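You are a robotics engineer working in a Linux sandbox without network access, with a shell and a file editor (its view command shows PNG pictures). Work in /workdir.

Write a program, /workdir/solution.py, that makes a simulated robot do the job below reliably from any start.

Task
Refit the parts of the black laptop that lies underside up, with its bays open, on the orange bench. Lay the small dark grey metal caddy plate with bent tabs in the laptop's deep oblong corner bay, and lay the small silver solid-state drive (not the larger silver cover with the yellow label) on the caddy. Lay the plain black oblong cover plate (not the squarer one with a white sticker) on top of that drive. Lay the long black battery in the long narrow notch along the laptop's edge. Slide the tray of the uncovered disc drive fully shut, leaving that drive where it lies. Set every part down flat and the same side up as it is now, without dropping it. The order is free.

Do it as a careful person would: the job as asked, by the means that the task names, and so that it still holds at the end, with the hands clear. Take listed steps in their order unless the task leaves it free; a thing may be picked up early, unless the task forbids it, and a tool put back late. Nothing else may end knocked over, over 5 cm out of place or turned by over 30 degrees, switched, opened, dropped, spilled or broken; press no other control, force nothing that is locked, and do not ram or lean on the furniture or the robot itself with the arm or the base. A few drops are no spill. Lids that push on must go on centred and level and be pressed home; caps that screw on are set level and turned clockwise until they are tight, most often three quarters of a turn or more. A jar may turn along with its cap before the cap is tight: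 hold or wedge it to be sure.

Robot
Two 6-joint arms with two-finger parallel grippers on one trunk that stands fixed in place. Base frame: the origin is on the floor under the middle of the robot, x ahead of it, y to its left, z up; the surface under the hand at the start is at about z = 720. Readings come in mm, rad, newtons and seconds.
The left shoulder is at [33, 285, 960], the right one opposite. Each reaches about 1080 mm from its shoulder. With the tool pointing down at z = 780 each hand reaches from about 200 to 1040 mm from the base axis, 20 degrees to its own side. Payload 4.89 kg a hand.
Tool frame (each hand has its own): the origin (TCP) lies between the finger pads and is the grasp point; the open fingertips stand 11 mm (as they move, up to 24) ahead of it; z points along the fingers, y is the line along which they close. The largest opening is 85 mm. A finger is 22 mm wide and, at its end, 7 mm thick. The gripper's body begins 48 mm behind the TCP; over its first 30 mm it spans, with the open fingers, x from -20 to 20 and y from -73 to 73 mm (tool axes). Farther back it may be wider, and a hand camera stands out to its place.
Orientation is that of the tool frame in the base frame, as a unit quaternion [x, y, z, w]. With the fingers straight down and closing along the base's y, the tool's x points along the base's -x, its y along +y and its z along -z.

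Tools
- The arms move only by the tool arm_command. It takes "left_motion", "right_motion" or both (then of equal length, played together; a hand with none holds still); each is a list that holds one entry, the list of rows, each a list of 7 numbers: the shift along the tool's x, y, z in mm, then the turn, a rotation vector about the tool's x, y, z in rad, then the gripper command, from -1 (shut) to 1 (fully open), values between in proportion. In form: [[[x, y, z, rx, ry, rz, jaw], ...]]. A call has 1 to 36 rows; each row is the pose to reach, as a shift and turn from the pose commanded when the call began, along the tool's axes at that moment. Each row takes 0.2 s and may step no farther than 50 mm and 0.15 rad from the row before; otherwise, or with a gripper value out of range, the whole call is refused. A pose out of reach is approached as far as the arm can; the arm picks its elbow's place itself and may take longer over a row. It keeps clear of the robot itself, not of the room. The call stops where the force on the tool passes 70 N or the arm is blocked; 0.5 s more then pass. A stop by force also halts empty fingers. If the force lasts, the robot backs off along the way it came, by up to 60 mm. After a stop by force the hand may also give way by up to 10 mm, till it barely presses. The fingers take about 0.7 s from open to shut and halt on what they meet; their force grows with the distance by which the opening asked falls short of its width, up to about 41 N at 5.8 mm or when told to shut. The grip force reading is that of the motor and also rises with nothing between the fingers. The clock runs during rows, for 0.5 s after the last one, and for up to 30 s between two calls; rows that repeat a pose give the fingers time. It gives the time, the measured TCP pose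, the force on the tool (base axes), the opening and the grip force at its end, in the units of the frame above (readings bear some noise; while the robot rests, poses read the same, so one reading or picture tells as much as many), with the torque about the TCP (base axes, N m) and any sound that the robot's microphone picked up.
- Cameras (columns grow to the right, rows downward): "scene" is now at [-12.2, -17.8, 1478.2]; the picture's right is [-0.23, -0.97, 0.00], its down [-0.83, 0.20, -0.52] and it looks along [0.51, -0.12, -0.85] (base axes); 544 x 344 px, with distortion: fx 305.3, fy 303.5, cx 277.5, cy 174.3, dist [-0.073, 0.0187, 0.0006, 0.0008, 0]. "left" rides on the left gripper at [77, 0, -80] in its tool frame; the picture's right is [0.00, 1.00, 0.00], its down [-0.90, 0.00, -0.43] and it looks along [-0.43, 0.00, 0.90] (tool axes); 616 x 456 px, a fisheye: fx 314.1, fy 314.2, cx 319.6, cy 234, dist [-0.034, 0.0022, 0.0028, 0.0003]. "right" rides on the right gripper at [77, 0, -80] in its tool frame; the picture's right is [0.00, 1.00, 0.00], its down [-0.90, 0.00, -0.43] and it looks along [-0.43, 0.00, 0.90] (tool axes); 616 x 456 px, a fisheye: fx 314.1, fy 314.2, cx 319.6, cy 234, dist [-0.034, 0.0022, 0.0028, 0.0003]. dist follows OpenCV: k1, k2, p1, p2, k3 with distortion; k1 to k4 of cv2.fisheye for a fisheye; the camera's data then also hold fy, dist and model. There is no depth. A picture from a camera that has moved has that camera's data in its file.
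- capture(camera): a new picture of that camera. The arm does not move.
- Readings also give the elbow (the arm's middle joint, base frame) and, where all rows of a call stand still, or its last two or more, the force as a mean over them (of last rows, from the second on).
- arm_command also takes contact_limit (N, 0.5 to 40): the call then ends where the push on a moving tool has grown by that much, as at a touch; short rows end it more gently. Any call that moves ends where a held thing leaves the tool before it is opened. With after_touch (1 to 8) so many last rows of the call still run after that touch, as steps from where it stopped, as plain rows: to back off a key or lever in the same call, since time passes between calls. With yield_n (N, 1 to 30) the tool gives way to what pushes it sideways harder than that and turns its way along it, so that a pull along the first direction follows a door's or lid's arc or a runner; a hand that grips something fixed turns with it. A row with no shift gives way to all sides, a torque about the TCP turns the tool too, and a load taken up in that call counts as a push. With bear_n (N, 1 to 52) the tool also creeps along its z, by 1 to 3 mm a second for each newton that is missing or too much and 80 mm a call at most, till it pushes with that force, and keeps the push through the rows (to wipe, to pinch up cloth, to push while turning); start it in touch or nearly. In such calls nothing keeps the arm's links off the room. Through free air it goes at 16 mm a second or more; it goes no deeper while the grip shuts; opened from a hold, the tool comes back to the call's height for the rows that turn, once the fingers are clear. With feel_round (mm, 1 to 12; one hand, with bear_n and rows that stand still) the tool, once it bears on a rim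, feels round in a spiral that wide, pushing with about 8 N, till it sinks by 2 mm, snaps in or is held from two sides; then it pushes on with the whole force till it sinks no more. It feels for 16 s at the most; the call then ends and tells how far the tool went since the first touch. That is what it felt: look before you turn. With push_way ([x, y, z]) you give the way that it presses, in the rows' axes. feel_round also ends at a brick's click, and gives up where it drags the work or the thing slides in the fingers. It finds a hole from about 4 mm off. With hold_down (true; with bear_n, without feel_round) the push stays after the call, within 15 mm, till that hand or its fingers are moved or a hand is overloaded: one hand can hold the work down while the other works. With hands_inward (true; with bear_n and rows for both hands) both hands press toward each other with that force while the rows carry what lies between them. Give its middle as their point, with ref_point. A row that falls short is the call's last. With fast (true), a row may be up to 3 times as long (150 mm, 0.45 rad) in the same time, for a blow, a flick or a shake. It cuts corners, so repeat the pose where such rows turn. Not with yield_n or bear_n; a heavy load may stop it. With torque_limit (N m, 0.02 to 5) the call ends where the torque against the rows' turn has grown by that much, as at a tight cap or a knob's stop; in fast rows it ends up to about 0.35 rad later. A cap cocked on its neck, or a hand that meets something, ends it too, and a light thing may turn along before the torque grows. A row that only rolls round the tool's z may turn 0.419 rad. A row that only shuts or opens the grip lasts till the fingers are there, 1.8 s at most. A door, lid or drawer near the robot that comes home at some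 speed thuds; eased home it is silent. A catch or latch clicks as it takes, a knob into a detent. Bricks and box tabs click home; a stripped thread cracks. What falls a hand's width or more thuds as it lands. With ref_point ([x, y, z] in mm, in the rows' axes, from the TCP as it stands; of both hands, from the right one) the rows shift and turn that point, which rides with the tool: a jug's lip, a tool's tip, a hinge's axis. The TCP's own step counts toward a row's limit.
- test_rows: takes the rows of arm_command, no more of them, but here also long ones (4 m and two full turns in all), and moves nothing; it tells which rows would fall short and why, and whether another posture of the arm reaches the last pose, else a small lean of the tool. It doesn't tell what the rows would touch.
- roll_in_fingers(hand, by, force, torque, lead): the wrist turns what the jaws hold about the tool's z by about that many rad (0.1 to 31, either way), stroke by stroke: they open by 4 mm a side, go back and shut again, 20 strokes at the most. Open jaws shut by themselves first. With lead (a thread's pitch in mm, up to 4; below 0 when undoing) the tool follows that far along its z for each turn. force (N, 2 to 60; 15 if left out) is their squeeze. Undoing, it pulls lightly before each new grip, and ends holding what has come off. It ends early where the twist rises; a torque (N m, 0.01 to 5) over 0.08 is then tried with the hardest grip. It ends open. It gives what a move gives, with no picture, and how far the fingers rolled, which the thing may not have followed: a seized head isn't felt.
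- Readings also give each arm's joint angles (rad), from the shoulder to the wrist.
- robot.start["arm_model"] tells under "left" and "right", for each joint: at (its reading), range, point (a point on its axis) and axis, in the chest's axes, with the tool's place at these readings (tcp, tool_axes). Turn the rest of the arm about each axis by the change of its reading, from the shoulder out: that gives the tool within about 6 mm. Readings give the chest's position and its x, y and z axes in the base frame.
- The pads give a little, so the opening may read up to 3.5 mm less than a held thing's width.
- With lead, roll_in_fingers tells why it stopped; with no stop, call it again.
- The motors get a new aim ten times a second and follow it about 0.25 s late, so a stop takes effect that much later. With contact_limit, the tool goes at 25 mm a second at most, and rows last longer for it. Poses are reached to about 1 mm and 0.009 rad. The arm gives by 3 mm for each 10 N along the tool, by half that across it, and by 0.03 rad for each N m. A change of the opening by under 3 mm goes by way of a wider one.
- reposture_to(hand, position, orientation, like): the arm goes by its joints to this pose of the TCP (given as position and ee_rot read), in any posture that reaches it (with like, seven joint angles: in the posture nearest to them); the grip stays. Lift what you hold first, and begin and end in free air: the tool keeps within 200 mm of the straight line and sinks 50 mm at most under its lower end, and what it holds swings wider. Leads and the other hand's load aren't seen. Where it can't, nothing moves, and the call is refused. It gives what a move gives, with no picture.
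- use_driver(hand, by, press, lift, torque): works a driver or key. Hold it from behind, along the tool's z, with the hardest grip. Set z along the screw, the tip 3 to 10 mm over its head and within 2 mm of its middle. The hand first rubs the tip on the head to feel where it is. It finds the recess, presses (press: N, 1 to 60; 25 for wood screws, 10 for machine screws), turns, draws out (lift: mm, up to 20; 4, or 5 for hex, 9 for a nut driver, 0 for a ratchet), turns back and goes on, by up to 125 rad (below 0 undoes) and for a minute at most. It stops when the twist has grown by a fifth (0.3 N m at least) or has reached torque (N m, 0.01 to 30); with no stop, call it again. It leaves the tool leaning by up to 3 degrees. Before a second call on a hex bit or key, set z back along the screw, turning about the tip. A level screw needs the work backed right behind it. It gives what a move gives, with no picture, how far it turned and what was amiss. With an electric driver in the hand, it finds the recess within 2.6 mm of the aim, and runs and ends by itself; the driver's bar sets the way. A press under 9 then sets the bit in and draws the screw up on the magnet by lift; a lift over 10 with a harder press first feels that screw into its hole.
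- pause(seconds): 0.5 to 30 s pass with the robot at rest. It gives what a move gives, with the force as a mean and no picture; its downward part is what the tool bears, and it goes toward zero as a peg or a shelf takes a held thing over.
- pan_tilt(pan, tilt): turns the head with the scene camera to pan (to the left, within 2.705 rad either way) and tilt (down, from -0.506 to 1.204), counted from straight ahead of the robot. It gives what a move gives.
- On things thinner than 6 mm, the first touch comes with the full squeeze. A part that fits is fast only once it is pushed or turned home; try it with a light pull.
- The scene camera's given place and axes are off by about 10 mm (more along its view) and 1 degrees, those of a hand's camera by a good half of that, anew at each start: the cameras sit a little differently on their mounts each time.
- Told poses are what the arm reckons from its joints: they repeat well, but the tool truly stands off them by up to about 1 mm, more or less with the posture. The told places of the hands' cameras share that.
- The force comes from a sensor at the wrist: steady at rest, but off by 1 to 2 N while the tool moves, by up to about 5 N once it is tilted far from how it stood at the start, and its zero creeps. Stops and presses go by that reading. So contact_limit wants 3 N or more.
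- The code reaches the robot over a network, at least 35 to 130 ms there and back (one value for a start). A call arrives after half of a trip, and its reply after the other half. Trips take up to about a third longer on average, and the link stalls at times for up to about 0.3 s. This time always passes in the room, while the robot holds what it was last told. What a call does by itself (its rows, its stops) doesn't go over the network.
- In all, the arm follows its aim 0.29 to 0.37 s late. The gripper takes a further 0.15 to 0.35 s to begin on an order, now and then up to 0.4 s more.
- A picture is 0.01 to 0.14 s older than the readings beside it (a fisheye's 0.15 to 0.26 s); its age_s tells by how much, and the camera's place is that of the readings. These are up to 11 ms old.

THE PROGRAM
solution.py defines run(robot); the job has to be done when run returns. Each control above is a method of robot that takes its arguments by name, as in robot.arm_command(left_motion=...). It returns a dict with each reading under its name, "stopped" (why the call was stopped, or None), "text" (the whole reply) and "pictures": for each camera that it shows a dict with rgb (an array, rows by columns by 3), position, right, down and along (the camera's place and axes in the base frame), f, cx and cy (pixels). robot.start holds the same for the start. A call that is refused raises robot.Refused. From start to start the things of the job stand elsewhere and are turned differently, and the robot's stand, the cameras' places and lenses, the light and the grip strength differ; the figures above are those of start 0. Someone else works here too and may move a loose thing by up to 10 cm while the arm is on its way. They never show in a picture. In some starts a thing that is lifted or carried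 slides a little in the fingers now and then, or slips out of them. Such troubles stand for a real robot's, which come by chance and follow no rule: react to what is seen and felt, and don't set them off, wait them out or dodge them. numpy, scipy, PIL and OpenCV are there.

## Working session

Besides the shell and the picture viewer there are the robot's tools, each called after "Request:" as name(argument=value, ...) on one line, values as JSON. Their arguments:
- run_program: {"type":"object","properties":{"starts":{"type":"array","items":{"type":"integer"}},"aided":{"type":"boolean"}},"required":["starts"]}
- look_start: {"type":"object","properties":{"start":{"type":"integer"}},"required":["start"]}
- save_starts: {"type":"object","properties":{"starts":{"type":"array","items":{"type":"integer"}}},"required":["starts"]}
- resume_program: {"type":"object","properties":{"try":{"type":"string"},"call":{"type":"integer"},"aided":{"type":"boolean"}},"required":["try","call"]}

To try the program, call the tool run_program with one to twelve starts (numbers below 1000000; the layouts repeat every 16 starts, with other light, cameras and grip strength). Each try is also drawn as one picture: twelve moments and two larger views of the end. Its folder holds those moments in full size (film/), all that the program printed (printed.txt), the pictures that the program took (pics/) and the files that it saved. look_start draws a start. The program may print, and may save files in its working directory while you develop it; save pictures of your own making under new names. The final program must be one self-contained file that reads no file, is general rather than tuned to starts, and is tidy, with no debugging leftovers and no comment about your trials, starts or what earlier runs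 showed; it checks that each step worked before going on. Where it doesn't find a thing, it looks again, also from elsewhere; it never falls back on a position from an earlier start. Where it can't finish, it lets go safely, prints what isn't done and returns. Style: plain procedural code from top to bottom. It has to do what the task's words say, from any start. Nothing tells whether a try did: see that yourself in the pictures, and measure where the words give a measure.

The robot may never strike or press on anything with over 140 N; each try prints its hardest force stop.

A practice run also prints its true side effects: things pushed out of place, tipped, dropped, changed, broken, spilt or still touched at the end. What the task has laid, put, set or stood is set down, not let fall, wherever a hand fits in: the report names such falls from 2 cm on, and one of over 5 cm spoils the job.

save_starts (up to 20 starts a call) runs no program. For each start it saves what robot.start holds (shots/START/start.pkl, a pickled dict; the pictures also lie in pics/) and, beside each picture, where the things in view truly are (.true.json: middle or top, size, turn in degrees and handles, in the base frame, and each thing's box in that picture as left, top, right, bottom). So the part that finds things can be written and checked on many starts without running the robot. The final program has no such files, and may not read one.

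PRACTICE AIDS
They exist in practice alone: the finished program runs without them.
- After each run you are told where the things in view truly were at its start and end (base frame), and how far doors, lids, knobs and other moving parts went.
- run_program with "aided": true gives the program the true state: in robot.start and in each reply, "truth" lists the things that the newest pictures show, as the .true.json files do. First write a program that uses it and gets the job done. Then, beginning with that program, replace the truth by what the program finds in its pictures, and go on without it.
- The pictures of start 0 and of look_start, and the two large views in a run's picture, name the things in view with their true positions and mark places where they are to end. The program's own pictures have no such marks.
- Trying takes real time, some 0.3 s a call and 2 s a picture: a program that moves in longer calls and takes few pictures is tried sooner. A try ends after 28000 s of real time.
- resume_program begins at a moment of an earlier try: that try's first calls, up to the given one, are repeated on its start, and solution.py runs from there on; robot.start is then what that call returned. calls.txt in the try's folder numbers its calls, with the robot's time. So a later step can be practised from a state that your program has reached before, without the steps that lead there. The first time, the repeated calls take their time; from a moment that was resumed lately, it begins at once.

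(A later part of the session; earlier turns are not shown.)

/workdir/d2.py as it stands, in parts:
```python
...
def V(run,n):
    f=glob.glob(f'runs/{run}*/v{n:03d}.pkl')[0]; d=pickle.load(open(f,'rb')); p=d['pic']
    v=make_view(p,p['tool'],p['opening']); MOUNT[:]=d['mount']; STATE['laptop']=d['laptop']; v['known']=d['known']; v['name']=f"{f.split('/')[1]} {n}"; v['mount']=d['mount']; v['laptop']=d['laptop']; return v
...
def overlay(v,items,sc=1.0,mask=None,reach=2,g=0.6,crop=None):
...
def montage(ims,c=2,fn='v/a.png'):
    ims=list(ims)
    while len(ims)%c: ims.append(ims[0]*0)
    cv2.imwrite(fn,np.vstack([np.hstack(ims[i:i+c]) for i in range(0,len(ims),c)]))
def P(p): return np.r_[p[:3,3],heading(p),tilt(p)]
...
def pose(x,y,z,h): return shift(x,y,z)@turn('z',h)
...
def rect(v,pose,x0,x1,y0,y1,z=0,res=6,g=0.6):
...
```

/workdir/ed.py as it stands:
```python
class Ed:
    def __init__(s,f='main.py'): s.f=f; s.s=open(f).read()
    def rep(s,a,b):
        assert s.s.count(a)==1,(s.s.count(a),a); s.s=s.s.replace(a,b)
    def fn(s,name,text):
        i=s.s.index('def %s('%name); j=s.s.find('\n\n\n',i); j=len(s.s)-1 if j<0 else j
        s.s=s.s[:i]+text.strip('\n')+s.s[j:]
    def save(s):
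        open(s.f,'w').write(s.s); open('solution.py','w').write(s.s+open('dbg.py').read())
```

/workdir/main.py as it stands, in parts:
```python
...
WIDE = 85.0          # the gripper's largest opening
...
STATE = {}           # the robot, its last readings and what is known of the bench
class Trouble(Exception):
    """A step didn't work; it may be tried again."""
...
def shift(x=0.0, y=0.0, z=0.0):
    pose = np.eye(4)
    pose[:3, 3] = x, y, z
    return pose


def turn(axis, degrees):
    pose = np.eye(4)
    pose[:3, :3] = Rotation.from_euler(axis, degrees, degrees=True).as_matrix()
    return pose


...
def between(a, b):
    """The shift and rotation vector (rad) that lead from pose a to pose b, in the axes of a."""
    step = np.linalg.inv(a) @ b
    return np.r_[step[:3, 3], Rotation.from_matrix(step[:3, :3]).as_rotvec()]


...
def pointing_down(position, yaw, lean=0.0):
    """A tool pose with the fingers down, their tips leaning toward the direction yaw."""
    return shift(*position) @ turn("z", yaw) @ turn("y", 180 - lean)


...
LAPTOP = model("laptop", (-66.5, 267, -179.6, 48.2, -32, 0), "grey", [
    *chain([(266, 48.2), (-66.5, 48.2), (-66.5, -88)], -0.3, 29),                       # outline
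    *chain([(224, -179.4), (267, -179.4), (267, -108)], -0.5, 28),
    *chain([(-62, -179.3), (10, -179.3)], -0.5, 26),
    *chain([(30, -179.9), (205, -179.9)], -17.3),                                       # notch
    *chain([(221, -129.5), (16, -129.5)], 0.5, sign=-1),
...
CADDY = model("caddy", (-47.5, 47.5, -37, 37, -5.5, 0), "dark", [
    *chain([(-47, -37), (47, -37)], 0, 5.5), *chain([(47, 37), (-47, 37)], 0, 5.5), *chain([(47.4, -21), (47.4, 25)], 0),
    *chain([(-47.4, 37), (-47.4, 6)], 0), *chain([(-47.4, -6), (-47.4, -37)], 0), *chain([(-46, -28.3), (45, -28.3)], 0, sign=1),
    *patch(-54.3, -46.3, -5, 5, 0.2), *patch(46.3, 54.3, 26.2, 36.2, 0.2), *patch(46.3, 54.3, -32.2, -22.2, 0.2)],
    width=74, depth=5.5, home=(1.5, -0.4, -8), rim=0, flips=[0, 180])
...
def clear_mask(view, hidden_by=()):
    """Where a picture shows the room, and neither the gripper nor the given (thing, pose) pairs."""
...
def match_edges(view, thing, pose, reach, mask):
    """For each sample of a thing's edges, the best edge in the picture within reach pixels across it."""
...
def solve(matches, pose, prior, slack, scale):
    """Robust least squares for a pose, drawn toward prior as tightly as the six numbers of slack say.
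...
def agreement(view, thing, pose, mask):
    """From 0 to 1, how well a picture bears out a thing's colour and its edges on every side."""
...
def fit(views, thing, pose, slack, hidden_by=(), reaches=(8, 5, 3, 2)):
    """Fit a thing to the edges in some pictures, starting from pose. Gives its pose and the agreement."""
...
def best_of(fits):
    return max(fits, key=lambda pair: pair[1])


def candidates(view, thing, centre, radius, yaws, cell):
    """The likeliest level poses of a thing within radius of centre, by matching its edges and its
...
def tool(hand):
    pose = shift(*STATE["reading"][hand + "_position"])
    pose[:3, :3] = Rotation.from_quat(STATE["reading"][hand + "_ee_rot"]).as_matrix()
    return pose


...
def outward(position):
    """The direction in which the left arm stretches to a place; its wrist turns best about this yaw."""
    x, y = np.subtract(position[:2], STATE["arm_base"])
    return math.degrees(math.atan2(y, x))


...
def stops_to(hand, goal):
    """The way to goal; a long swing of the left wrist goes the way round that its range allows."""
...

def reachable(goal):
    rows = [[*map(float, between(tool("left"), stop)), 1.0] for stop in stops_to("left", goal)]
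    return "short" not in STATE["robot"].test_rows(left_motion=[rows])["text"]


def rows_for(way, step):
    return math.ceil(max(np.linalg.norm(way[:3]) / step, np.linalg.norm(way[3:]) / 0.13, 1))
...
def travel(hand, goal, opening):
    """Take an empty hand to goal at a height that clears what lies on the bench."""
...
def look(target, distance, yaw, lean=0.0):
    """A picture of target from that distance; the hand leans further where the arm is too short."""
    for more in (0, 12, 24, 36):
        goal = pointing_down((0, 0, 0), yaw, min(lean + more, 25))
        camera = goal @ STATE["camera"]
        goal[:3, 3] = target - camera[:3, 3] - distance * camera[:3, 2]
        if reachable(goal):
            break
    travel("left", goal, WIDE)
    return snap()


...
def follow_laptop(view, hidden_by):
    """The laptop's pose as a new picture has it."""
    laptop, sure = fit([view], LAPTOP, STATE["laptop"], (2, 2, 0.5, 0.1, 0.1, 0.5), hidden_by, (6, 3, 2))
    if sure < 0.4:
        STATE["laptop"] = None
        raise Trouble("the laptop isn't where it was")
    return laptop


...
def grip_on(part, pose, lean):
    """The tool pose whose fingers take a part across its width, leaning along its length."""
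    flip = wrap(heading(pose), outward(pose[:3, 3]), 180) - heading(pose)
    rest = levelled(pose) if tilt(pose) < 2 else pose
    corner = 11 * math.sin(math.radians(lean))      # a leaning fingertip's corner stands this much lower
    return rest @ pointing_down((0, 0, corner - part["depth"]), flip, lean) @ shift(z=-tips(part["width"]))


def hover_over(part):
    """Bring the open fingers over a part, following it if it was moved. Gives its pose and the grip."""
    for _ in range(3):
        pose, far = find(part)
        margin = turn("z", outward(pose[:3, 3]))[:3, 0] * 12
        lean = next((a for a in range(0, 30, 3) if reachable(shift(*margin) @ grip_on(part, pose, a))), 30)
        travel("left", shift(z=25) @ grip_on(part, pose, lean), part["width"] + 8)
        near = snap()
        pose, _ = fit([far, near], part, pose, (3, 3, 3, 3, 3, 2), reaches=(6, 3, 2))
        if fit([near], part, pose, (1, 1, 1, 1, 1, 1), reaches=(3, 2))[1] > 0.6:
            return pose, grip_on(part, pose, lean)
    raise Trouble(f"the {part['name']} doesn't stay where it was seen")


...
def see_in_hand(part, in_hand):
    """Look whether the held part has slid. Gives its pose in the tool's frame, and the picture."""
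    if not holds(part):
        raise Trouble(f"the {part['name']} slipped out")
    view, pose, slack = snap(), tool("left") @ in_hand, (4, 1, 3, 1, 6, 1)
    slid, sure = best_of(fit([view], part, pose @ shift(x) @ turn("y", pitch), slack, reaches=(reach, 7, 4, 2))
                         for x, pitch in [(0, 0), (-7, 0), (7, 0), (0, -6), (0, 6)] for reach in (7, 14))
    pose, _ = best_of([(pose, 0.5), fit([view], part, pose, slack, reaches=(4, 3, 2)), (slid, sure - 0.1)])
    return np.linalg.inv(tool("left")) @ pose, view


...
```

```bash
cd /workdir; grep -n "cover" runs/010_start32/log.txt | head -3; awk '/hover_over cover/{f=1} f' runs/010_start32/log.txt | cut -c1-190 | head -90
```

```text
4:1 0.0       T service cover [344.0, -287.0, 721.0] 160.0 0 None inhand [ 216.5 -563.9  258.1]
179:204 393.0 locate cover plate 240 [210.  120.1 757.3 -89.2   4. ] 0.74
180:204 393.0 locate cover plate 240 [ 344.5 -288.6  723.7 -109.8    0.1] 0.96
213 415.8 hover_over cover plate [ 343.9 -288.   723.8   70.1    0.1] 0.95 lean 0
216 418.9    touch left [344.3, -288.3, 731.1] [-0.5, 0.5, 1.2] 85.1 stopped in row 21 (left hand): the force on the to
218 424.9       T service cover [344.0, -287.0, 722.0] 160.0 0 None inhand [ 1.1 -1.1 12.9]
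219 426.9       T service cover [344.0, -287.0, 731.0] 160.0 0 None inhand [ 1.4 -0.8 13. ]
219 428.6 pick cover plate [ 0.2 -0.9 11.1] 75.8
220 428.6       T service cover [344.0, -287.0, 766.0] 160.0 0 None inhand [ 1.3 -0.7 13.4]
221 430.2 snap v039 [ 344.3 -288.4  779.4] -110
221 430.2 see_in_hand change [-0.  -0.5  0.1  0.1  0.1 -0.1] 0.92 75.8 off [-201.7  313.9   13.9    0.1    0.1  -25.1]
222 430.2       T service cover [499.0, -88.0, 767.0] -175.0 0 None inhand [ 0.9 -0.1 13.4]
223 433.9 snap v040 [499.2 -88.9 780.4] -85
223 433.9 see_in_hand change [0.1 0.1 0.1 0.  0.  0. ] 0.96 75.8 off [-16.8 141.8  15.   -0.1  -0.3  -0.1]
224 433.9       T service cover [639.0, -75.0, 775.0] -175.0 0 None inhand [ 1.2 -0.9 13.4]
225 436.5 snap v041 [639.9 -76.  788.4] -85
225 436.5 see_in_hand change [ 0.3  0.3 -0.3  0.1  0.1  0.1] 0.86 75.8 off [-16.4   0.8  22.7  -0.2   0.5   0. ]
226 436.5       T service cover [639.0, -59.0, 778.0] -175.0 1 None inhand [ 1.3 -0.2 13.2]
227 438.2 snap v042 [639.4 -60.3 791.2] -85
227 438.2 see_in_hand change [-0.1 -0.  -0.  -0.2  0.  -0. ] 0.85 75.8 off [-0.7 -0.  25.4  0.1 -0.1 -0. ]
227 438.2 follow_laptop [-0.1  0.1 -0.  -0.   0.   0.1] 0.81
228 438.2       T service cover [638.0, -58.0, 759.0] -175.0 1 None inhand [ 1.4 -0.8 13.5]
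230 441.7       T service cover [639.0, -59.0, 754.0] -175.0 0 None inhand [ 0.7 -0.5 12.7]
230 441.7    touch left [639.6, -59.6, 766.7] [0.1, 0.0, 0.7] 75.8 stopped in row 12 (left hand): the force on the to
231 444.6 snap v043 [639.6 -59.6 766.7] -85
231 444.6 see_in_hand change [-0.1  0.8  2.8 -0.4  0.1  0. ] 0.58 75.8 off [-0.3  0.5  3.7 -0.6  0.6  0.2]
231 444.6 follow_laptop [ 0.2  0.2 -0.  -0.   0.   0. ] 0.85
232 444.6       T service cover [639.0, -59.0, 757.0] -175.0 0 None inhand [ 0.6 -0.6 12.7]
233 446.3       T service cover [639.0, -59.0, 757.0] -175.0 1 None inhand [ 0.6 -0.6 12.6]
234 447.7       T service cover [639.0, -58.0, 757.0] -175.0 1 None inhand [ 0.6 -0.9 13.6]
235 449.0       T service cover [639.0, -58.0, 754.0] -175.0 1 None inhand [ 0.6 -0.8 13.8]
235 449.0    touch left [640.0, -58.6, 767.8] [0.3, 0.2, 0.3] 75.8 stopped in row 7 (left hand): the force on the too
236 450.9 snap v044 [640.  -58.6 767.8] -85
236 450.9 see_in_hand change [-0.3 -0.2 -0.3 -0.4  0.5  0.4] 0.61 75.8 off [ 0.5 -0.1  4.6 -0.2  0.5  0.1]
236 450.9 follow_laptop [ 0.1  0.   0.2 -0.   0.   0. ] 0.84
237 450.9       T service cover [639.0, -58.0, 757.0] -175.0 1 None inhand [ 1.2 -0.8 13.1]
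238 452.7       T service cover [639.0, -58.0, 757.0] -175.0 2 None inhand [ 1.1 -0.9 13.1]
239 454.0       T service cover [639.0, -58.0, 755.0] -175.0 2 None inhand [ 1.3 -0.9 13.1]
239 454.0    touch left [640.3, -59.4, 768.1] [-0.9, 0.3, 1.3] 75.8 stopped in row 7 (left hand): the force on the too
240 456.0 snap v045 [640.3 -59.4 768.1] -85
240 456.0 see_in_hand change [ 0.   0.   0.   0.   0.2 -0.3] 0.58 75.8 off [-0.2 -0.2  4.9  0.1  0.  -0.2]
240 456.0 follow_laptop [ 0.   0.   0.1 -0.   0.   0. ] 0.87
241 456.0       T service cover [639.0, -58.0, 757.0] -175.0 1 None inhand [ 1.2 -0.9 13.3]
242 457.7       T service cover [639.0, -58.0, 757.0] -175.0 2 None inhand [ 1.4 -0.8 13.4]
243 459.0       T service cover [639.0, -58.0, 754.0] -175.0 1 None inhand [ 1.1 -0.4 13.6]
243 459.0    touch left [639.7, -59.2, 767.6] [-1.1, 0.0, 0.9] 75.8 stopped in row 7 (left hand): the force on the too
244 461.0 snap v046 [639.7 -59.2 767.6] -85
244 461.0 see_in_hand change [ 0.4 -0.3 -0.5 -0.1  0.3  0.1] 0.62 75.8 off [ 0.4  0.1  3.9 -0.2  0.7  0.3]
244 461.0 follow_laptop [ 0.2 -0.1 -0.  -0.   0.   0. ] 0.85
245 461.0       T service cover [639.0, -58.0, 757.0] -175.0 2 None inhand [ 0.8 -0.5 13.4]
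247 464.0       T service cover [639.0, -59.0, 758.0] -175.0 2 None inhand [ 1.  -0.2 13.2]
248 465.4       T service cover [640.0, -58.0, 755.0] -176.0 2 None inhand [ 1.7 -0.5 13.1]
248 465.4    touch left [640.9, -59.9, 768.1] [-1.0, 0.2, 0.5] 75.8 stopped in row 8 (left hand): the force on the too
249 467.5 snap v047 [640.9 -59.9 768.1] -85
249 467.5 see_in_hand change [-0.1  0.7  1.   0.3 -0.7 -0. ] 0.56 75.8 off [-0.4 -0.4  5.4  0.1 -0.6 -0.3]
249 467.5 follow_laptop [ 0.1  0.2  0.1 -0.   0.   0. ] 0.84
250 467.5       T service cover [639.0, -59.0, 756.0] -175.0 1 None inhand [ 0.6 -0.3 13.6]
252 470.5       T service cover [640.0, -58.0, 754.0] -175.0 1 None inhand [ 1.1  0.1 13.9]
252 470.5    touch left [640.2, -59.3, 767.9] [-1.1, 0.4, 0.8] 75.8 stopped in row 6 (left hand): the force on the too
252 472.3 lower TROUBLE the cover plate doesn't go in
253 472.3    touch left [640.1, -59.4, 767.6] [-0.6, 0.0, 1.0] 75.8 stopped in row 3 (left hand): the force on the too
254 473.5       T service cover [639.0, -58.0, 753.0] -175.0 0 None inhand [ 1.4 -0.8 14.6]
260 481.9 snap v048 [640.  -73.  838.3] -85
260 481.9 follow_laptop [-0.1  0.1 -0.1 -0.1  0.   0. ] 0.86
264 490.1    touch left [638.7, -59.1, 783.9] [0.2, 0.1, 0.6] 0.0 -
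265 492.9    touch left [638.5, -59.0, 778.4] [-0.1, -0.2, 0.8] 0.0 stopped in row 11 (left hand): the force on the to
265 495.6 feel_top left 754.9 rel 0.5
265 495.6 settled cover plate True
```

```bash
cd /workdir; grep -v "   T \|touch\|snap" runs/010_start34/log.txt | cut -c1-170
```

```text
21 18.8 locate laptop 240 [637.4 -71.3 748.   95.5   0.1] 0.86
21 18.8 locate laptop 240 [638.  -72.9 747.7  95.6   0.3] 0.89
24 46.9 locate laptop 130 [643.1 -74.4 748.3  95.6   0.2] 0.89
24 46.9 locate laptop 130 [639.1 -65.2 778.7  96.    4.8] 0.38
27 54.9 locate laptop 30 [638.3 -72.5 748.3  95.6   0.4] 0.86
30 59.2 locate laptop 30 [637.3 -74.9 747.7  95.5   0.5] 0.95
34 65.0 locate laptop 30 [640.  -75.8 748.4  95.5   0.1] 0.84
38 70.7 locate laptop 30 [638.6 -75.2 751.9  95.    0. ] 0.88
42 74.9 locate laptop 30 [638.5 -75.7 751.8  95.    0.2] 0.92
48 90.6 feel_top left 752.2 rel 1.0
48 90.6 measure_laptop [638.8 -75.6 752.2  95.2   0. ] [-2.2  1.7 -3.1 -0.1 -0.3  0.3] 0.37
48 90.6 locate disc tray 240 [653.9 173.9 745.9  96.8   8.9] 0.66
48 90.6 locate disc tray 240 [654.  169.2 761.1  95.7   1.4] 0.91
48 90.6 locate disc tray 240 [653.5 169.3 761.8  96.    1.2] 0.91
48 90.6 locate disc tray 240 [654.4 169.3 762.   95.6   0.9] 0.91
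53 107.7 locate disc tray 130 [650.9 165.8 745.1  94.7   9.4] 0.41
53 107.7 locate disc tray 130 [653.9 169.3 762.9  95.6   0.4] 0.9
53 107.7 see_tray [658.9 108.8 763.4  95.1   0. ] 60.73 0.87
61 130.3 feel_top right 759.5 rel 1.4
73 160.4 locate disc tray 130 [655.6  96.9 739.   95.5   8.6] 0.41
73 160.4 locate disc tray 130 [659.1 108.5 762.6  96.2   0.7] 0.91
73 160.4 see_tray [658.8 107.9 763.5  95.4   0. ] 0.81 0.79
74 163.6 locate battery 240 [ 396.2 -225.   739.7  -93.3    0.5] 0.93
74 163.6 locate battery 240 [ 395.6 -224.9  743.   -92.8    1.7] 0.9
74 163.6 locate battery 240 [ 406.8 -215.3  770.6  -94.7    7.9] 0.64
77 177.1 locate battery 130 [ 395.3 -224.8  740.8  -93.1    0.3] 0.86
77 177.1 locate battery 130 [ 396.  -221.2  746.9  -93.3    2. ] 0.64
82 184.5 hover_over battery [ 395.6 -225.   740.3  -93.2    0.9] 0.9 lean 0
88 197.4 pick battery [-0.2  0.2 15.9] 41.6
90 199.0 see_in_hand change [ 0.  -0.7  0.4 -0.7  0.2 -0.2] 0.92 41.6 off [-245.2  415.8   29.7   -0.1    0.4  171.6]
93 207.0 see_in_hand change [ 0.6  1.  -0.3 -0.3  0.3  0.2] 0.9 41.6 off [-117.2  325.4   29.9   -0.1    0.5    0.1]
95 209.9 see_in_hand change [ 0.4  0.   0.4 -0.2  0.   0. ] 0.74 41.6 off [-117.7  159.1   39.    -0.8    0.4    0.1]
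97 213.0 see_in_hand change [-0.3  0.3 -0.2  0.1 -0.8 -0.1] 0.85 41.6 off [ 0.2  0.5 40.5  0.2 -1.2  0. ]
97 213.0 follow_laptop [ 0.1  0.5  0.1 -0.   0.  -0.1] 0.87
102 225.0 see_in_hand change [ 1.2  0.  -0.7 -0.   0.7 -0.1] 0.78 41.6 off [ 1.5 -0.  -0.1 -0.3  0.4  0.1]
102 225.0 follow_laptop [ 0.   0.2  0.   0.   0.  -0.1] 0.93
104 229.6 lower battery
113 241.2 follow_laptop [ 0.5  0.1  0.1 -0.   0.1 -0.1] 0.73
118 255.3 feel_top left 755.0 rel -0.2
118 255.3 settled battery True
120 258.5 locate caddy 240 [349.5 262.1 725.    0.8   0.7] 0.9
120 258.5 locate caddy 240 [349.8 261.  731.9   1.4   4.9] 0.74
125 275.2 locate caddy 130 [349.8 262.6 726.5   0.5   1.3] 0.78
125 275.2 locate caddy 130 [342.8 265.2 746.3   1.    4.7] 0.37
135 286.6 locate caddy 130 [291.  219.7 721.6  -0.2   8.8] 0.5
135 286.6 locate caddy 130 [ 283.1  224.2  749.5 -178.9    3. ] 0.41
135 286.6 locate caddy 240 [349.5 262.1 725.    0.8   0.7] 0.9
135 286.6 locate caddy 240 [349.8 261.  731.9   1.4   4.9] 0.74
139 300.8 locate caddy 130 [288.  219.5 735.3   0.2   0.9] 0.65
139 300.8 locate caddy 130 [290.9 224.9 748.3 178.4   4.5] 0.44
142 303.8 locate caddy 130 [290.5 216.4 729.5  -0.4   3.4] 0.63
142 303.8 locate caddy 130 [281.4 214.  747.9   0.1   6. ] 0.42
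163 321.2 locate caddy 240 [292.5 215.3 733.2   0.7   5.6] 0.67
163 321.2 locate caddy 240 [295.6 216.  743.2   0.    6.9] 0.56
163 321.2 locate caddy 240 [637.2 392.5 765.5  78.4   3.9] 0.58
166 333.6 locate caddy 130 [291.5 215.4 724.6   0.4   0.4] 0.93
166 333.6 locate caddy 130 [282.6 218.7 747.9   0.3   3.7] 0.44
171 340.1 hover_over caddy [291.5 215.5 725.4   0.3   0.3] 0.9 lean 0
177 352.7 pick caddy [-0.6 -0.6 10.2] 73.6
179 354.3 see_in_hand change [ 0.2  0.8  0.5  0.2  0.1 -0. ] 0.93 73.6 off [-320.7 -319.6   26.7    0.1   -0.2   85.1]
181 359.1 see_in_hand change [ 0.  -0.6 -0.   0.  -0.   0.1] 0.92 73.6 off [   0.9 -120.3   26.5   -0.1   -0.     0.1]
183 361.6 see_in_hand change [ 0.6 -0.1 -0.4  0.1 -0.1 -0.1] 0.86 73.6 off [ 1.5 -0.2 36.   0.3  0.   0.1]
185 363.4 see_in_hand change [-0.2  0.3  0.1 -0.1  0.2 -0. ] 0.88 73.6 off [ 0.4 -0.  37.  -0.3  0.1  0.1]
185 363.4 follow_laptop [ 0.2 -0.2 -0.2 -0.   0.   0. ] 0.83
189 369.9 see_in_hand change [ 0.1 -0.1  0.2 -0.1 -0.2  0.1] 0.92 73.6 off [-0.5  0.3 13.1 -0.4 -0.2  0.1]
189 369.9 follow_laptop [ 0.3 -0.3 -0.2 -0.   0.   0. ] 0.79
191 374.6 lower caddy
197 381.4 follow_laptop [-0.1  0.3 -0.2 -0.1  0.   0. ] 0.88
203 396.3 feel_top left 744.6 rel 0.6
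203 396.3 settled caddy True
205 399.7 locate solid-state drive 240 [943.   84.7 751.  166.7   4.3] 0.89
205 399.7 locate solid-state drive 240 [953.6  82.  745.4 -13.    6.6] 0.8
205 399.7 locate solid-state drive 240 [943.9  84.  748.8 166.8   4.9] 0.87
210 414.2 locate solid-state drive 130 [970.1  84.4 719.5 166.5   3.6] 0.53
210 414.2 locate solid-state drive 130 [948.8  82.9 749.1 -13.1   5.2] 0.86
219 420.8 hover_over solid-state drive [948.4  83.1 750.1 -13.1   5.5] 0.89 lean 10
225 434.3 pick solid-state drive [-1.1  0.  11.6] 70.1
227 435.7 see_in_hand change [ 0.4  0.   0.2 -0.2 -0.   0.1] 0.78 70.1 off [-125.5  323.    32.6    1.6    5.5   71.6]
229 440.1 see_in_hand change [-0.2  0.1  0.1  0.1 -0.1  0.1] 0.91 70.1 off [-0.4 -0.3 30.7  0.4  0.4  0. ]
229 440.1 follow_laptop [ 0.6 -0.2 -0.2  0.  -0.  -0. ] 0.84
233 446.4 see_in_hand change [ 0.2 -0.3 -0.2 -0.1  0.  -0.1] 0.93 70.1 off [-0.7 -1.1  7.7 -0.3  0.1 -0.3]
233 446.4 follow_laptop [ 0.7 -0.2  0.   0.   0.1 -0. ] 0.9
235 451.0 lower solid-state drive
241 457.8 follow_laptop [-0.   0.1 -0.6 -0.1  0.   0. ] 0.88
247 473.3 feel_top left 751.7 rel 1.1
247 473.3 settled solid-state drive True
249 476.8 locate cover plate 240 [612.9 118.5 723.   95.3   1.7] 0.61
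249 476.8 locate cover plate 240 [ 285.6 -199.3  724.1   62.4    0.1] 0.89
249 476.8 locate cover plate 240 [ 289.1 -197.6  745.9   62.6   13.9] 0.63
249 476.8 locate cover plate 240 [621.8 -93.7 726.2 -84.9   1.9] 0.56
249 476.8 locate cover plate 240 [ 650.4  106.   758.1 -174.8    2.8] 0.7
249 476.8 locate cover plate 240 [759.2 128.2 755.8 -85.5   3.4] 0.58
249 476.8 locate cover plate 240 [ 667.4   78.4  726.4 -177.5    5.8] 0.6
249 476.8 locate cover plate 240 [612.3 132.6 759.7 -85.7   4.7] 0.61
253 493.9 locate cover plate 130 [ 285.3 -198.9  723.6   62.4    0.2] 0.95
253 493.9 locate cover plate 130 [ 299.9 -180.6  752.    63.1    4.2] 0.39
258 500.6 hover_over cover plate [ 285.4 -198.9  723.4   62.4    0.3] 0.96 lean 0
264 513.8 pick cover plate [-0.7  0.7 11.5] 76.0
266 515.4 see_in_hand change [ 0.   0.9  0.2  0.2  0.1 -0. ] 0.96 76.0 off [-108.1  364.2   14.     0.     0.1  -32.8]
268 519.0 see_in_hand change [ 0.2 -0.1 -0.   0.1 -0.1 -0. ] 0.92 76.0 off [-15.6 142.4  14.3   0.   -0.1   0.2]
270 521.7 see_in_hand change [-0.1  0.5 -0.1 -0.1 -0.1  0.1] 0.69 76.0 off [-17.1   0.4  23.3  -0.1  -0.1   0.3]
272 523.5 see_in_hand change [-0.1 -0.  -0.2  0.   0.1 -0. ] 0.82 76.0 off [-0.1  0.2 24.8 -0.1 -0.1 -0.2]
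272 523.5 follow_laptop [ 0.1 -0.  -0.1  0.   0.   0. ] 0.8
276 530.0 see_in_hand change [-0.4 -0.3 -0.4 -0.   0.1 -0. ] 0.51 76.0 off [ 0.1 -0.4  0.5 -0.1  0.2  0.1]
276 530.0 follow_laptop [ 0.2 -0.3  0.2 -0.   0.   0. ] 0.74
278 534.5 lower cover plate
283 539.6 follow_laptop [-0.3  0.1 -0.1 -0.  -0.   0. ] 0.87
288 553.6 feel_top left 754.7 rel 0.6
288 553.6 settled cover plate True
```

```bash
cd /workdir; grep "snap\|T disk caddy" runs/010_start34/log.txt | sed -n 22,40p | cut -c1-150; cat > t26.py <<'EOF'
from d2 import *
ims=[]
for n in (23,24,25,26,27,34):
    v=V('010_start34',n); STATE['bench']=720.2
    p,s=fit([v],CADDY,pose(291.5,215.4,725.4,0.3),(3,3,3,3,3,2)); print(n,P(p),s, P(v['tool']))
    ims.append(overlay(v,[(CADDY,p)],sc=0.8))
montage(ims,3)
EOF
python3 t26.py
```

```text
102 225.0 snap v021 [787.6  56.2 771.5] 95
113 241.2 snap v022 [781.9 111.3 847.3] -85
125 275.2 snap v023 [346.4 261.7 834. ] 1
129 279.8       T disk caddy [292.0, 215.0, 723.0] -90.0 0 None inhand [ 58.  -47.5  38.1]
130 281.6 snap v024 [349.6 263.  761. ] 0
135 286.6 snap v025 [346.8 262.5 835.2] 0
139 300.8 snap v026 [345.8 262.4 834.2] 1
142 303.8 snap v027 [284.  219.8 843.7] 0
145 307.6 snap v028 [418.7 173.6 958.7] -35
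148 310.8 snap v029 [ 420.6 -163.4  959.4] -58
152 313.4 snap v030 [ 635.7 -159.9  950.7] -46
155 316.1 snap v031 [737.9  63.6 958.1] -28
160 318.4 snap v032 [830.   81.4 934.7] -24
163 321.2 snap v033 [668.2 301.1 958.9] -11
166 333.6 snap v034 [289.4 216.  843.2] 0
171 340.1 snap v035 [291.9 215.7 759.2] 0
176 348.9       T disk caddy [292.0, 216.0, 723.0] -90.0 0 None inhand [-1.1 -0.1 12.6]
177 350.9       T disk caddy [292.0, 216.0, 731.0] -90.0 0 None inhand [-1.3  0.  13.3]
178 352.7       T disk caddy [292.0, 216.0, 768.0] -90.0 0 None inhand [-1.1 -0.1 12.6]
23 [287.22 216.12 727.38  -0.06   1.17] 0.027180984000576846 [ 346.4   261.7   834.   -179.43  175.07]
24 [291.24 214.81 725.61   0.45   0.41] 0.8299304721474511 [ 349.6   263.    761.   -179.66  179.74]
25 [291.16 214.72 724.72   0.5    0.52] 0.9142543683698245 [ 346.8   262.5   835.2  -179.54  174.84]
26 [291.83 216.33 726.    -1.34   5.  ] 0.4796893483889971 [ 345.8   262.4   834.2  -179.1   174.94]
27 [291.23 215.79 726.51   0.01   1.4 ] 0.6985298748337155 [ 284.    219.8   843.7  -179.76  175.07]
34 [291.52 215.45 724.64   0.35   0.4 ] 0.9345155170222184 [ 289.4   216.    843.2  -179.53  174.73]
```

View /workdir/v/a.png

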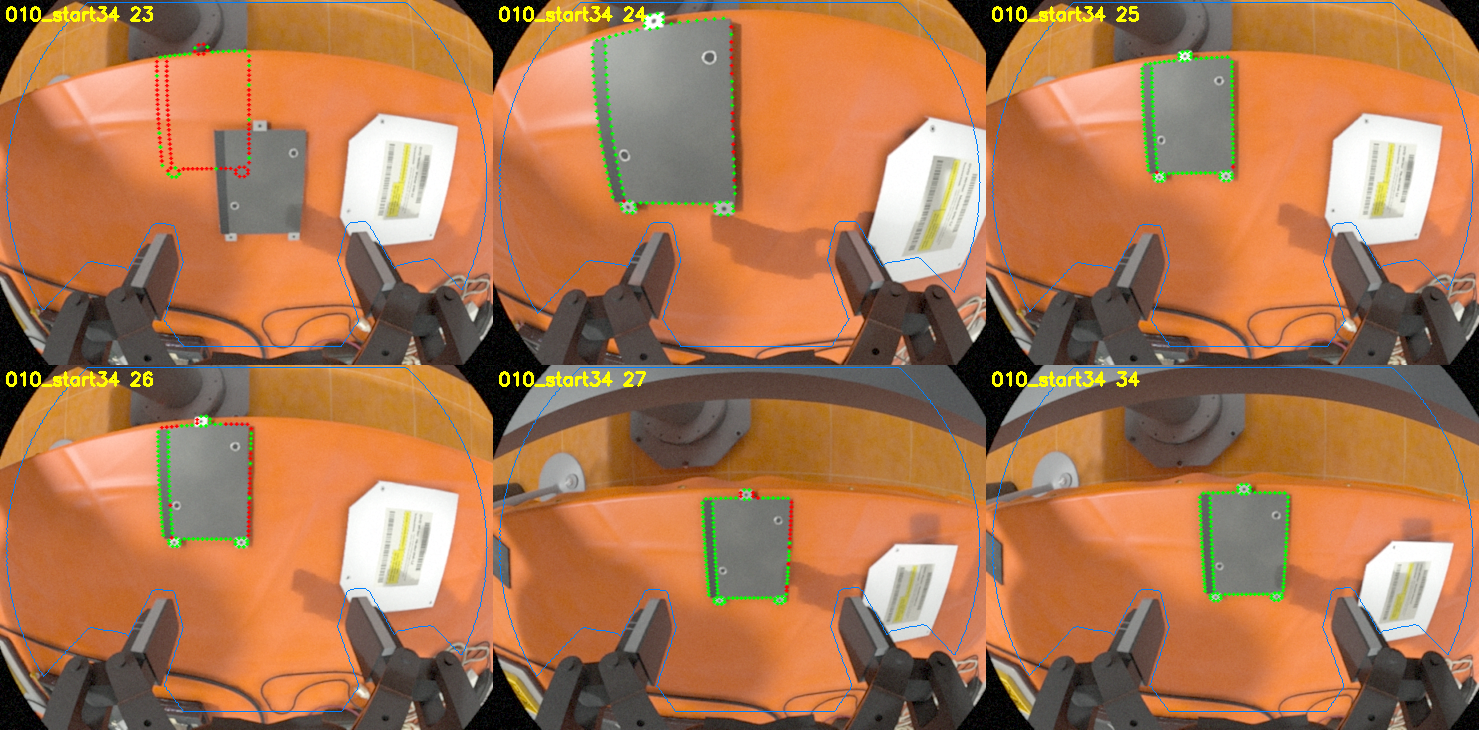

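```bash
cd /workdir; cat > t27.py <<'EOF'
from d2 import *
ims=[]
for n in (25,26,27,34):
    v=V('010_start34',n); STATE['bench']=720.2
    p0=pose(291.3,215.2,725.4,0.3)
    for r in ((8,5,3,2),(5,3,2),(4,3,2),(3,2),(2,2)):
        p,s=fit([v],CADDY,p0,(3,3,3,3,3,2),reaches=r); print(n,r,P(p),round(s,2))
    print(v['age_s'])
    ims.append(rect(v,p0,-62,62,-48,48,res=5))
    for c in candidates(v,CADDY,np.array([349.8,262.6,725.7]) if n<27 else np.array([288,219.5,725.7]),130,range(0,360,4),1.5+130/200): 
        print('   cand',P(c),[round(fit([v],CADDY,c@turn('z',f),(5,5,5,4,4,3),reaches=r)[1],2) for f in (0,180) for r in ((8,5,3,2),(4,3,2))])
montage(ims,2)
EOF
python3 t27.py
```

```text
25 (8, 5, 3, 2) [291.15 214.72 724.72   0.5    0.53] 0.91
25 (5, 3, 2) [291.16 214.72 724.72   0.49   0.51] 0.91
25 (4, 3, 2) [291.16 214.72 724.72   0.5    0.52] 0.91
25 (3, 2) [291.16 214.73 724.72   0.5    0.52] 0.91
25 (2, 2) [291.16 214.73 724.73   0.49   0.51] 0.91
0.198
   cand [291.75 215.3  725.7    0.     0.  ] [np.float64(0.4), np.float64(0.91), np.float64(0.38), np.float64(0.53)]
   cand [302.5  217.45 725.7    4.     0.  ] [np.float64(0.37), np.float64(0.23), np.float64(0.21), np.float64(0.22)]
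   cand [293.9  226.05 725.7  176.     0.  ] [np.float64(0.48), np.float64(0.28), np.float64(0.5), np.float64(0.21)]
   cand [278.85 215.3  725.7    0.     0.  ] [np.float64(0.33), np.float64(0.35), np.float64(0.3), np.float64(0.26)]
26 (8, 5, 3, 2) [291.89 216.48 726.17  -1.51   5.49] 0.49
26 (5, 3, 2) [291.15 214.73 724.45   0.47   0.65] 0.89
26 (4, 3, 2) [291.14 214.73 724.45   0.47   0.66] 0.89
26 (3, 2) [291.14 214.73 724.45   0.47   0.66] 0.89
26 (2, 2) [291.14 214.73 724.45   0.47   0.67] 0.89
0.203
   cand [291.75 215.3  725.7    0.     0.  ] [np.float64(0.4), np.float64(0.89), np.float64(0.35), np.float64(0.53)]
   cand [302.5  217.45 725.7    4.     0.  ] [np.float64(0.37), np.float64(0.29), np.float64(0.38), np.float64(0.24)]
   cand [293.9  226.05 725.7  176.     0.  ] [np.float64(0.5), np.float64(0.24), np.float64(0.44), np.float64(0.23)]
   cand [278.85 215.3  725.7    0.     0.  ] [np.float64(0.36), np.float64(0.32), np.float64(0.29), np.float64(0.26)]
27 (8, 5, 3, 2) [291.33 215.7  726.08   0.08   1.09] 0.73
27 (5, 3, 2) [291.7  215.36 724.58   0.35   0.21] 0.88
27 (4, 3, 2) [291.7  215.36 724.56   0.35   0.22] 0.88
27 (3, 2) [291.7  215.36 724.58   0.35   0.21] 0.88
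27 (2, 2) [291.69 215.37 724.6    0.35   0.2 ] 0.88
0.196
   cand [292.3 215.2 725.7   0.    0. ] [np.float64(0.64), np.float64(0.89), np.float64(0.43), np.float64(0.53)]
   cand [281.55 217.35 725.7    0.     0.  ] [np.float64(0.42), np.float64(0.43), np.float64(0.25), np.float64(0.25)]
   cand [305.2 215.2 725.7   0.    0. ] [np.float64(0.31), np.float64(0.32), np.float64(0.25), np.float64(0.29)]
   cand [290.15 225.95 725.7  180.     0.  ] [np.float64(0.45), np.float64(0.37), np.float64(0.37), np.float64(0.38)]
34 (8, 5, 3, 2) [291.52 215.45 724.65   0.35   0.39] 0.93
34 (5, 3, 2) [291.52 215.45 724.66   0.35   0.4 ] 0.93
34 (4, 3, 2) [291.52 215.45 724.67   0.35   0.4 ] 0.93
34 (3, 2) [291.52 215.45 724.66   0.35   0.41] 0.93
34 (2, 2) [291.52 215.45 724.66   0.35   0.4 ] 0.93
0.206
   cand [290.15 215.2  725.7    0.     0.  ] [np.float64(0.93), np.float64(0.93), np.float64(0.44), np.float64(0.56)]
   cand [300.9  217.35 725.7    0.     0.  ] [np.float64(0.43), np.float64(0.32), np.float64(0.32), np.float64(0.32)]
   cand [277.25 215.2  725.7    0.     0.  ] [np.float64(0.31), np.float64(0.35), np.float64(0.28), np.float64(0.31)]
   cand [292.3  225.95 725.7  180.     0.  ] [np.float64(0.49), np.float64(0.47), np.float64(0.48), np.float64(0.46)]
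```

View /workdir/v/a.png

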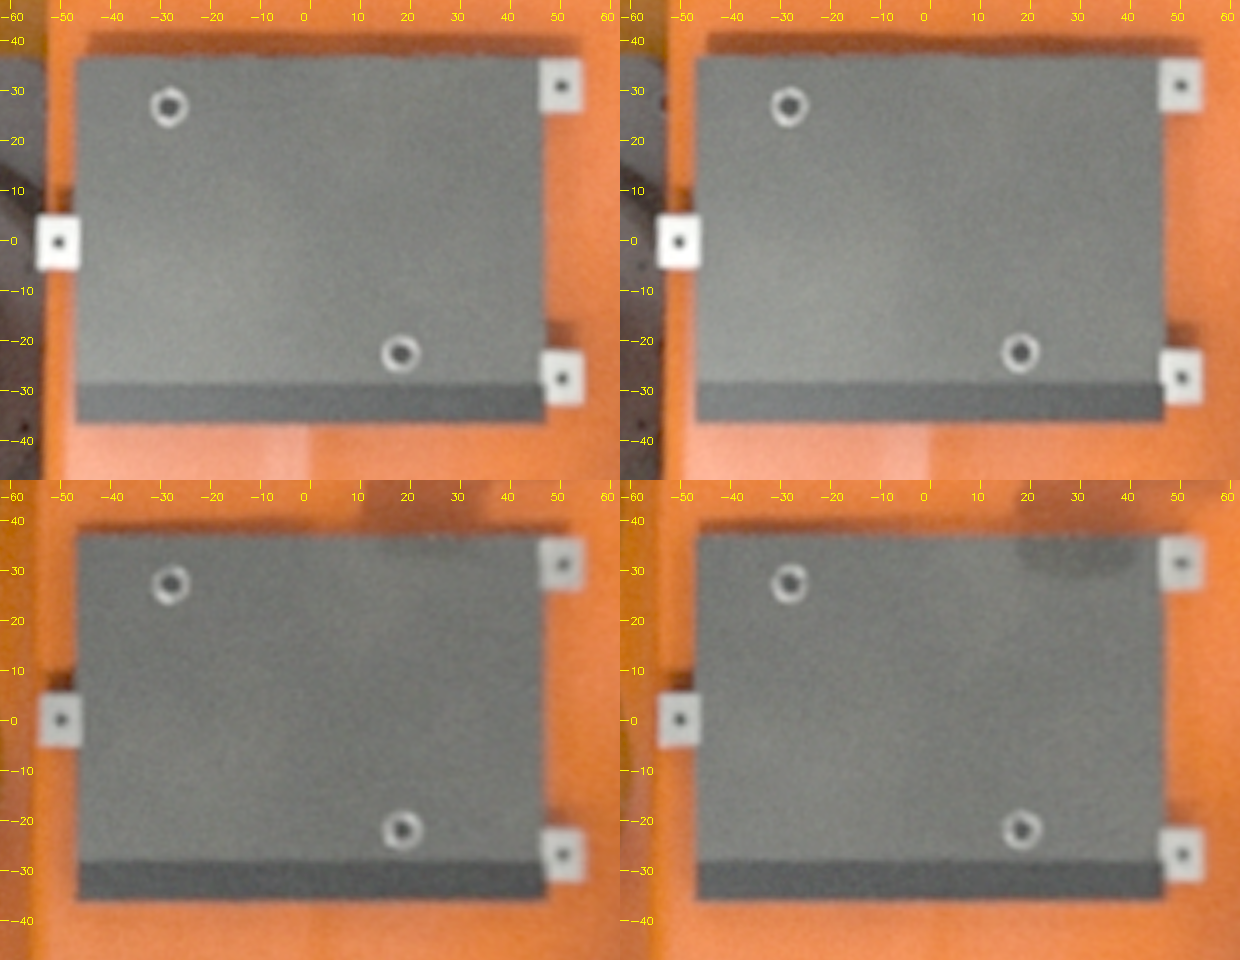

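```bash
cd /workdir; cat > e30.py <<'EOF'
from ed import *
e=Ed()
e.fn('fit','''
def fit(views, thing, pose, slack, hidden_by=(), reaches=(8, 4)):
    """Fit a thing to the edges in some pictures, starting from pose. Gives its pose and the agreement.
    A long reach (pixels) finds edges farther off, and a short one isn't drawn to the rims of shadows."""
    if thing is LAPTOP:
        hidden_by = [*hidden_by, *((part, pose @ shift(*part["home"])) for part in STATE["placed"])]
    masks = [clear_mask(view, hidden_by) for view in views]
    fits = []
    for first in reaches:
        found = pose
        for reach in np.round(np.geomspace(first, 2, 3 + (first > 6))):
            matches = [match_edges(view, thing, found, reach, mask) for view, mask in zip(views, masks)]
            found = solve(matches, found, pose, slack, reach / 2.5)
        fits.append((found, min(agreement(view, thing, found, mask) for view, mask in zip(views, masks))))
    return best_of(fits)
''')
e.rep('hidden_by, (6, 3, 2))','hidden_by, [6])')
e.rep('(3, 3, 3, 3, 3, 2), reaches=(6, 3, 2))','(3, 3, 3, 3, 3, 2), reaches=(6, 3))')
e.rep('(1, 1, 1, 1, 1, 1), reaches=(3, 2))','(1, 1, 1, 1, 1, 1), reaches=[3])')
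e.rep('''slack, reaches=(reach, 7, 4, 2))
                         for x, pitch in [(0, 0), (-7, 0), (7, 0), (0, -6), (0, 6)] for reach in (7, 14))
    pose, _ = best_of([(pose, 0.5), fit([view], part, pose, slack, reaches=(4, 3, 2)), (slid, sure - 0.1)])''',
'''slack, reaches=(14, 7))
                         for x, pitch in [(0, 0), (-7, 0), (7, 0), (0, -6), (0, 6)])
    pose, _ = best_of([(pose, 0.65), fit([view], part, pose, slack, reaches=[4]), (slid, sure - 0.1)])''')
e.rep('''def reachable(goal):
    rows = [[*map(float, between(tool("left"), stop)), 1.0] for stop in stops_to("left", goal)]
''','''def reachable(goal):
    """Whether the left hand can get to goal, with some room both outward and inward."""
    margin = turn("z", outward(goal[:3, 3]))[:3, 0] * 12
    stops = stops_to("left", goal) + [shift(*margin) @ goal, shift(*-margin) @ goal]
    rows = [[*map(float, between(tool("left"), stop)), 1.0] for stop in stops]
''')
e.rep('''the hand leans further where the arm is too short."""
    for more in (0, 12, 24, 36):
        goal = pointing_down((0, 0, 0), yaw, min(lean + more, 25))
        camera = goal @ STATE["camera"]
        goal[:3, 3] = target - camera[:3, 3] - distance * camera[:3, 2]
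        if reachable(goal):
            break
    travel("left", goal, WIDE)
''','''the hand leans otherwise where the arm needs it."""
    goals = []
    for more in (0, 12, -12, 24, -24, 36):
        goal = pointing_down((0, 0, 0), yaw, min(lean + more, 25))
        camera = goal @ STATE["camera"]
        goals.append(shift(*target - camera[:3, 3] - distance * camera[:3, 2]) @ goal)
    travel("left", next(filter(reachable, goals), goals[0]), WIDE)
''')
e.rep('corner = 11 * math.sin(math.radians(lean))      #','corner = 11 * abs(math.sin(math.radians(lean)))     #')
e.rep('''        margin = turn("z", outward(pose[:3, 3]))[:3, 0] * 12
        lean = next((a for a in range(0, 30, 3) if reachable(shift(*margin) @ grip_on(part, pose, a))), 30)
''','''        lean = next((a for a in sorted(range(-36, 33, 4), key=abs) if reachable(grip_on(part, pose, a))), None)
        if lean is None:
            raise Trouble(f"the {part['name']} is out of reach")
''')
e.save()
EOF
cp main.py main_v1.py; python3 e30.py; grep -n "reaches" main.py; grep -n "hover_over solid" runs/*/log.txt | cut -c1-150
```

```text
289:def fit(views, thing, pose, slack, hidden_by=(), reaches=(8, 4)):
296:    for first in reaches:
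576:        pose, _ = fit([far, near], part, pose, (3, 3, 3, 3, 3, 2), reaches=(6, 3))
577:        if fit([near], part, pose, (1, 1, 1, 1, 1, 1), reaches=[3])[1] > 0.6:
609:    slid, sure = best_of(fit([view], part, pose @ shift(x) @ turn("y", pitch), slack, reaches=(14, 7))
611:    pose, _ = best_of([(pose, 0.65), fit([view], part, pose, slack, reaches=[4]), (slid, sure - 0.1)])
runs/009_start25/log.txt:191:239 444.5 hover_over solid-state drive [944.1  83.3 750.9 167.    5.4] 0.73 lean 10
runs/009_start28/log.txt:165:227 412.3 hover_over solid-state drive [999.2 132.8 749.7 -13.1   5.4] 0.95 lean 18
runs/010_start32/log.txt:152:174 338.9 hover_over solid-state drive [944.1  83.7 750.7 167.    5.8] 0.79 lean 10
runs/010_start33/log.txt:145:171 342.2 hover_over solid-state drive [893.4  33.1 751.5 167.    6.4] 0.62 lean 6
runs/010_start34/log.txt:164:219 420.8 hover_over solid-state drive [948.4  83.1 750.1 -13.1   5.5] 0.89 lean 10
runs/010_start35/log.txt:142:172 332.8 hover_over solid-state drive [943.2  34.1 750.4 167.1   6. ] 0.8 lean 13
runs/010_start36/log.txt:143:171 352.9 hover_over solid-state drive [900.4  82.8 749.8 -13.    6. ] 0.72 lean 5
```

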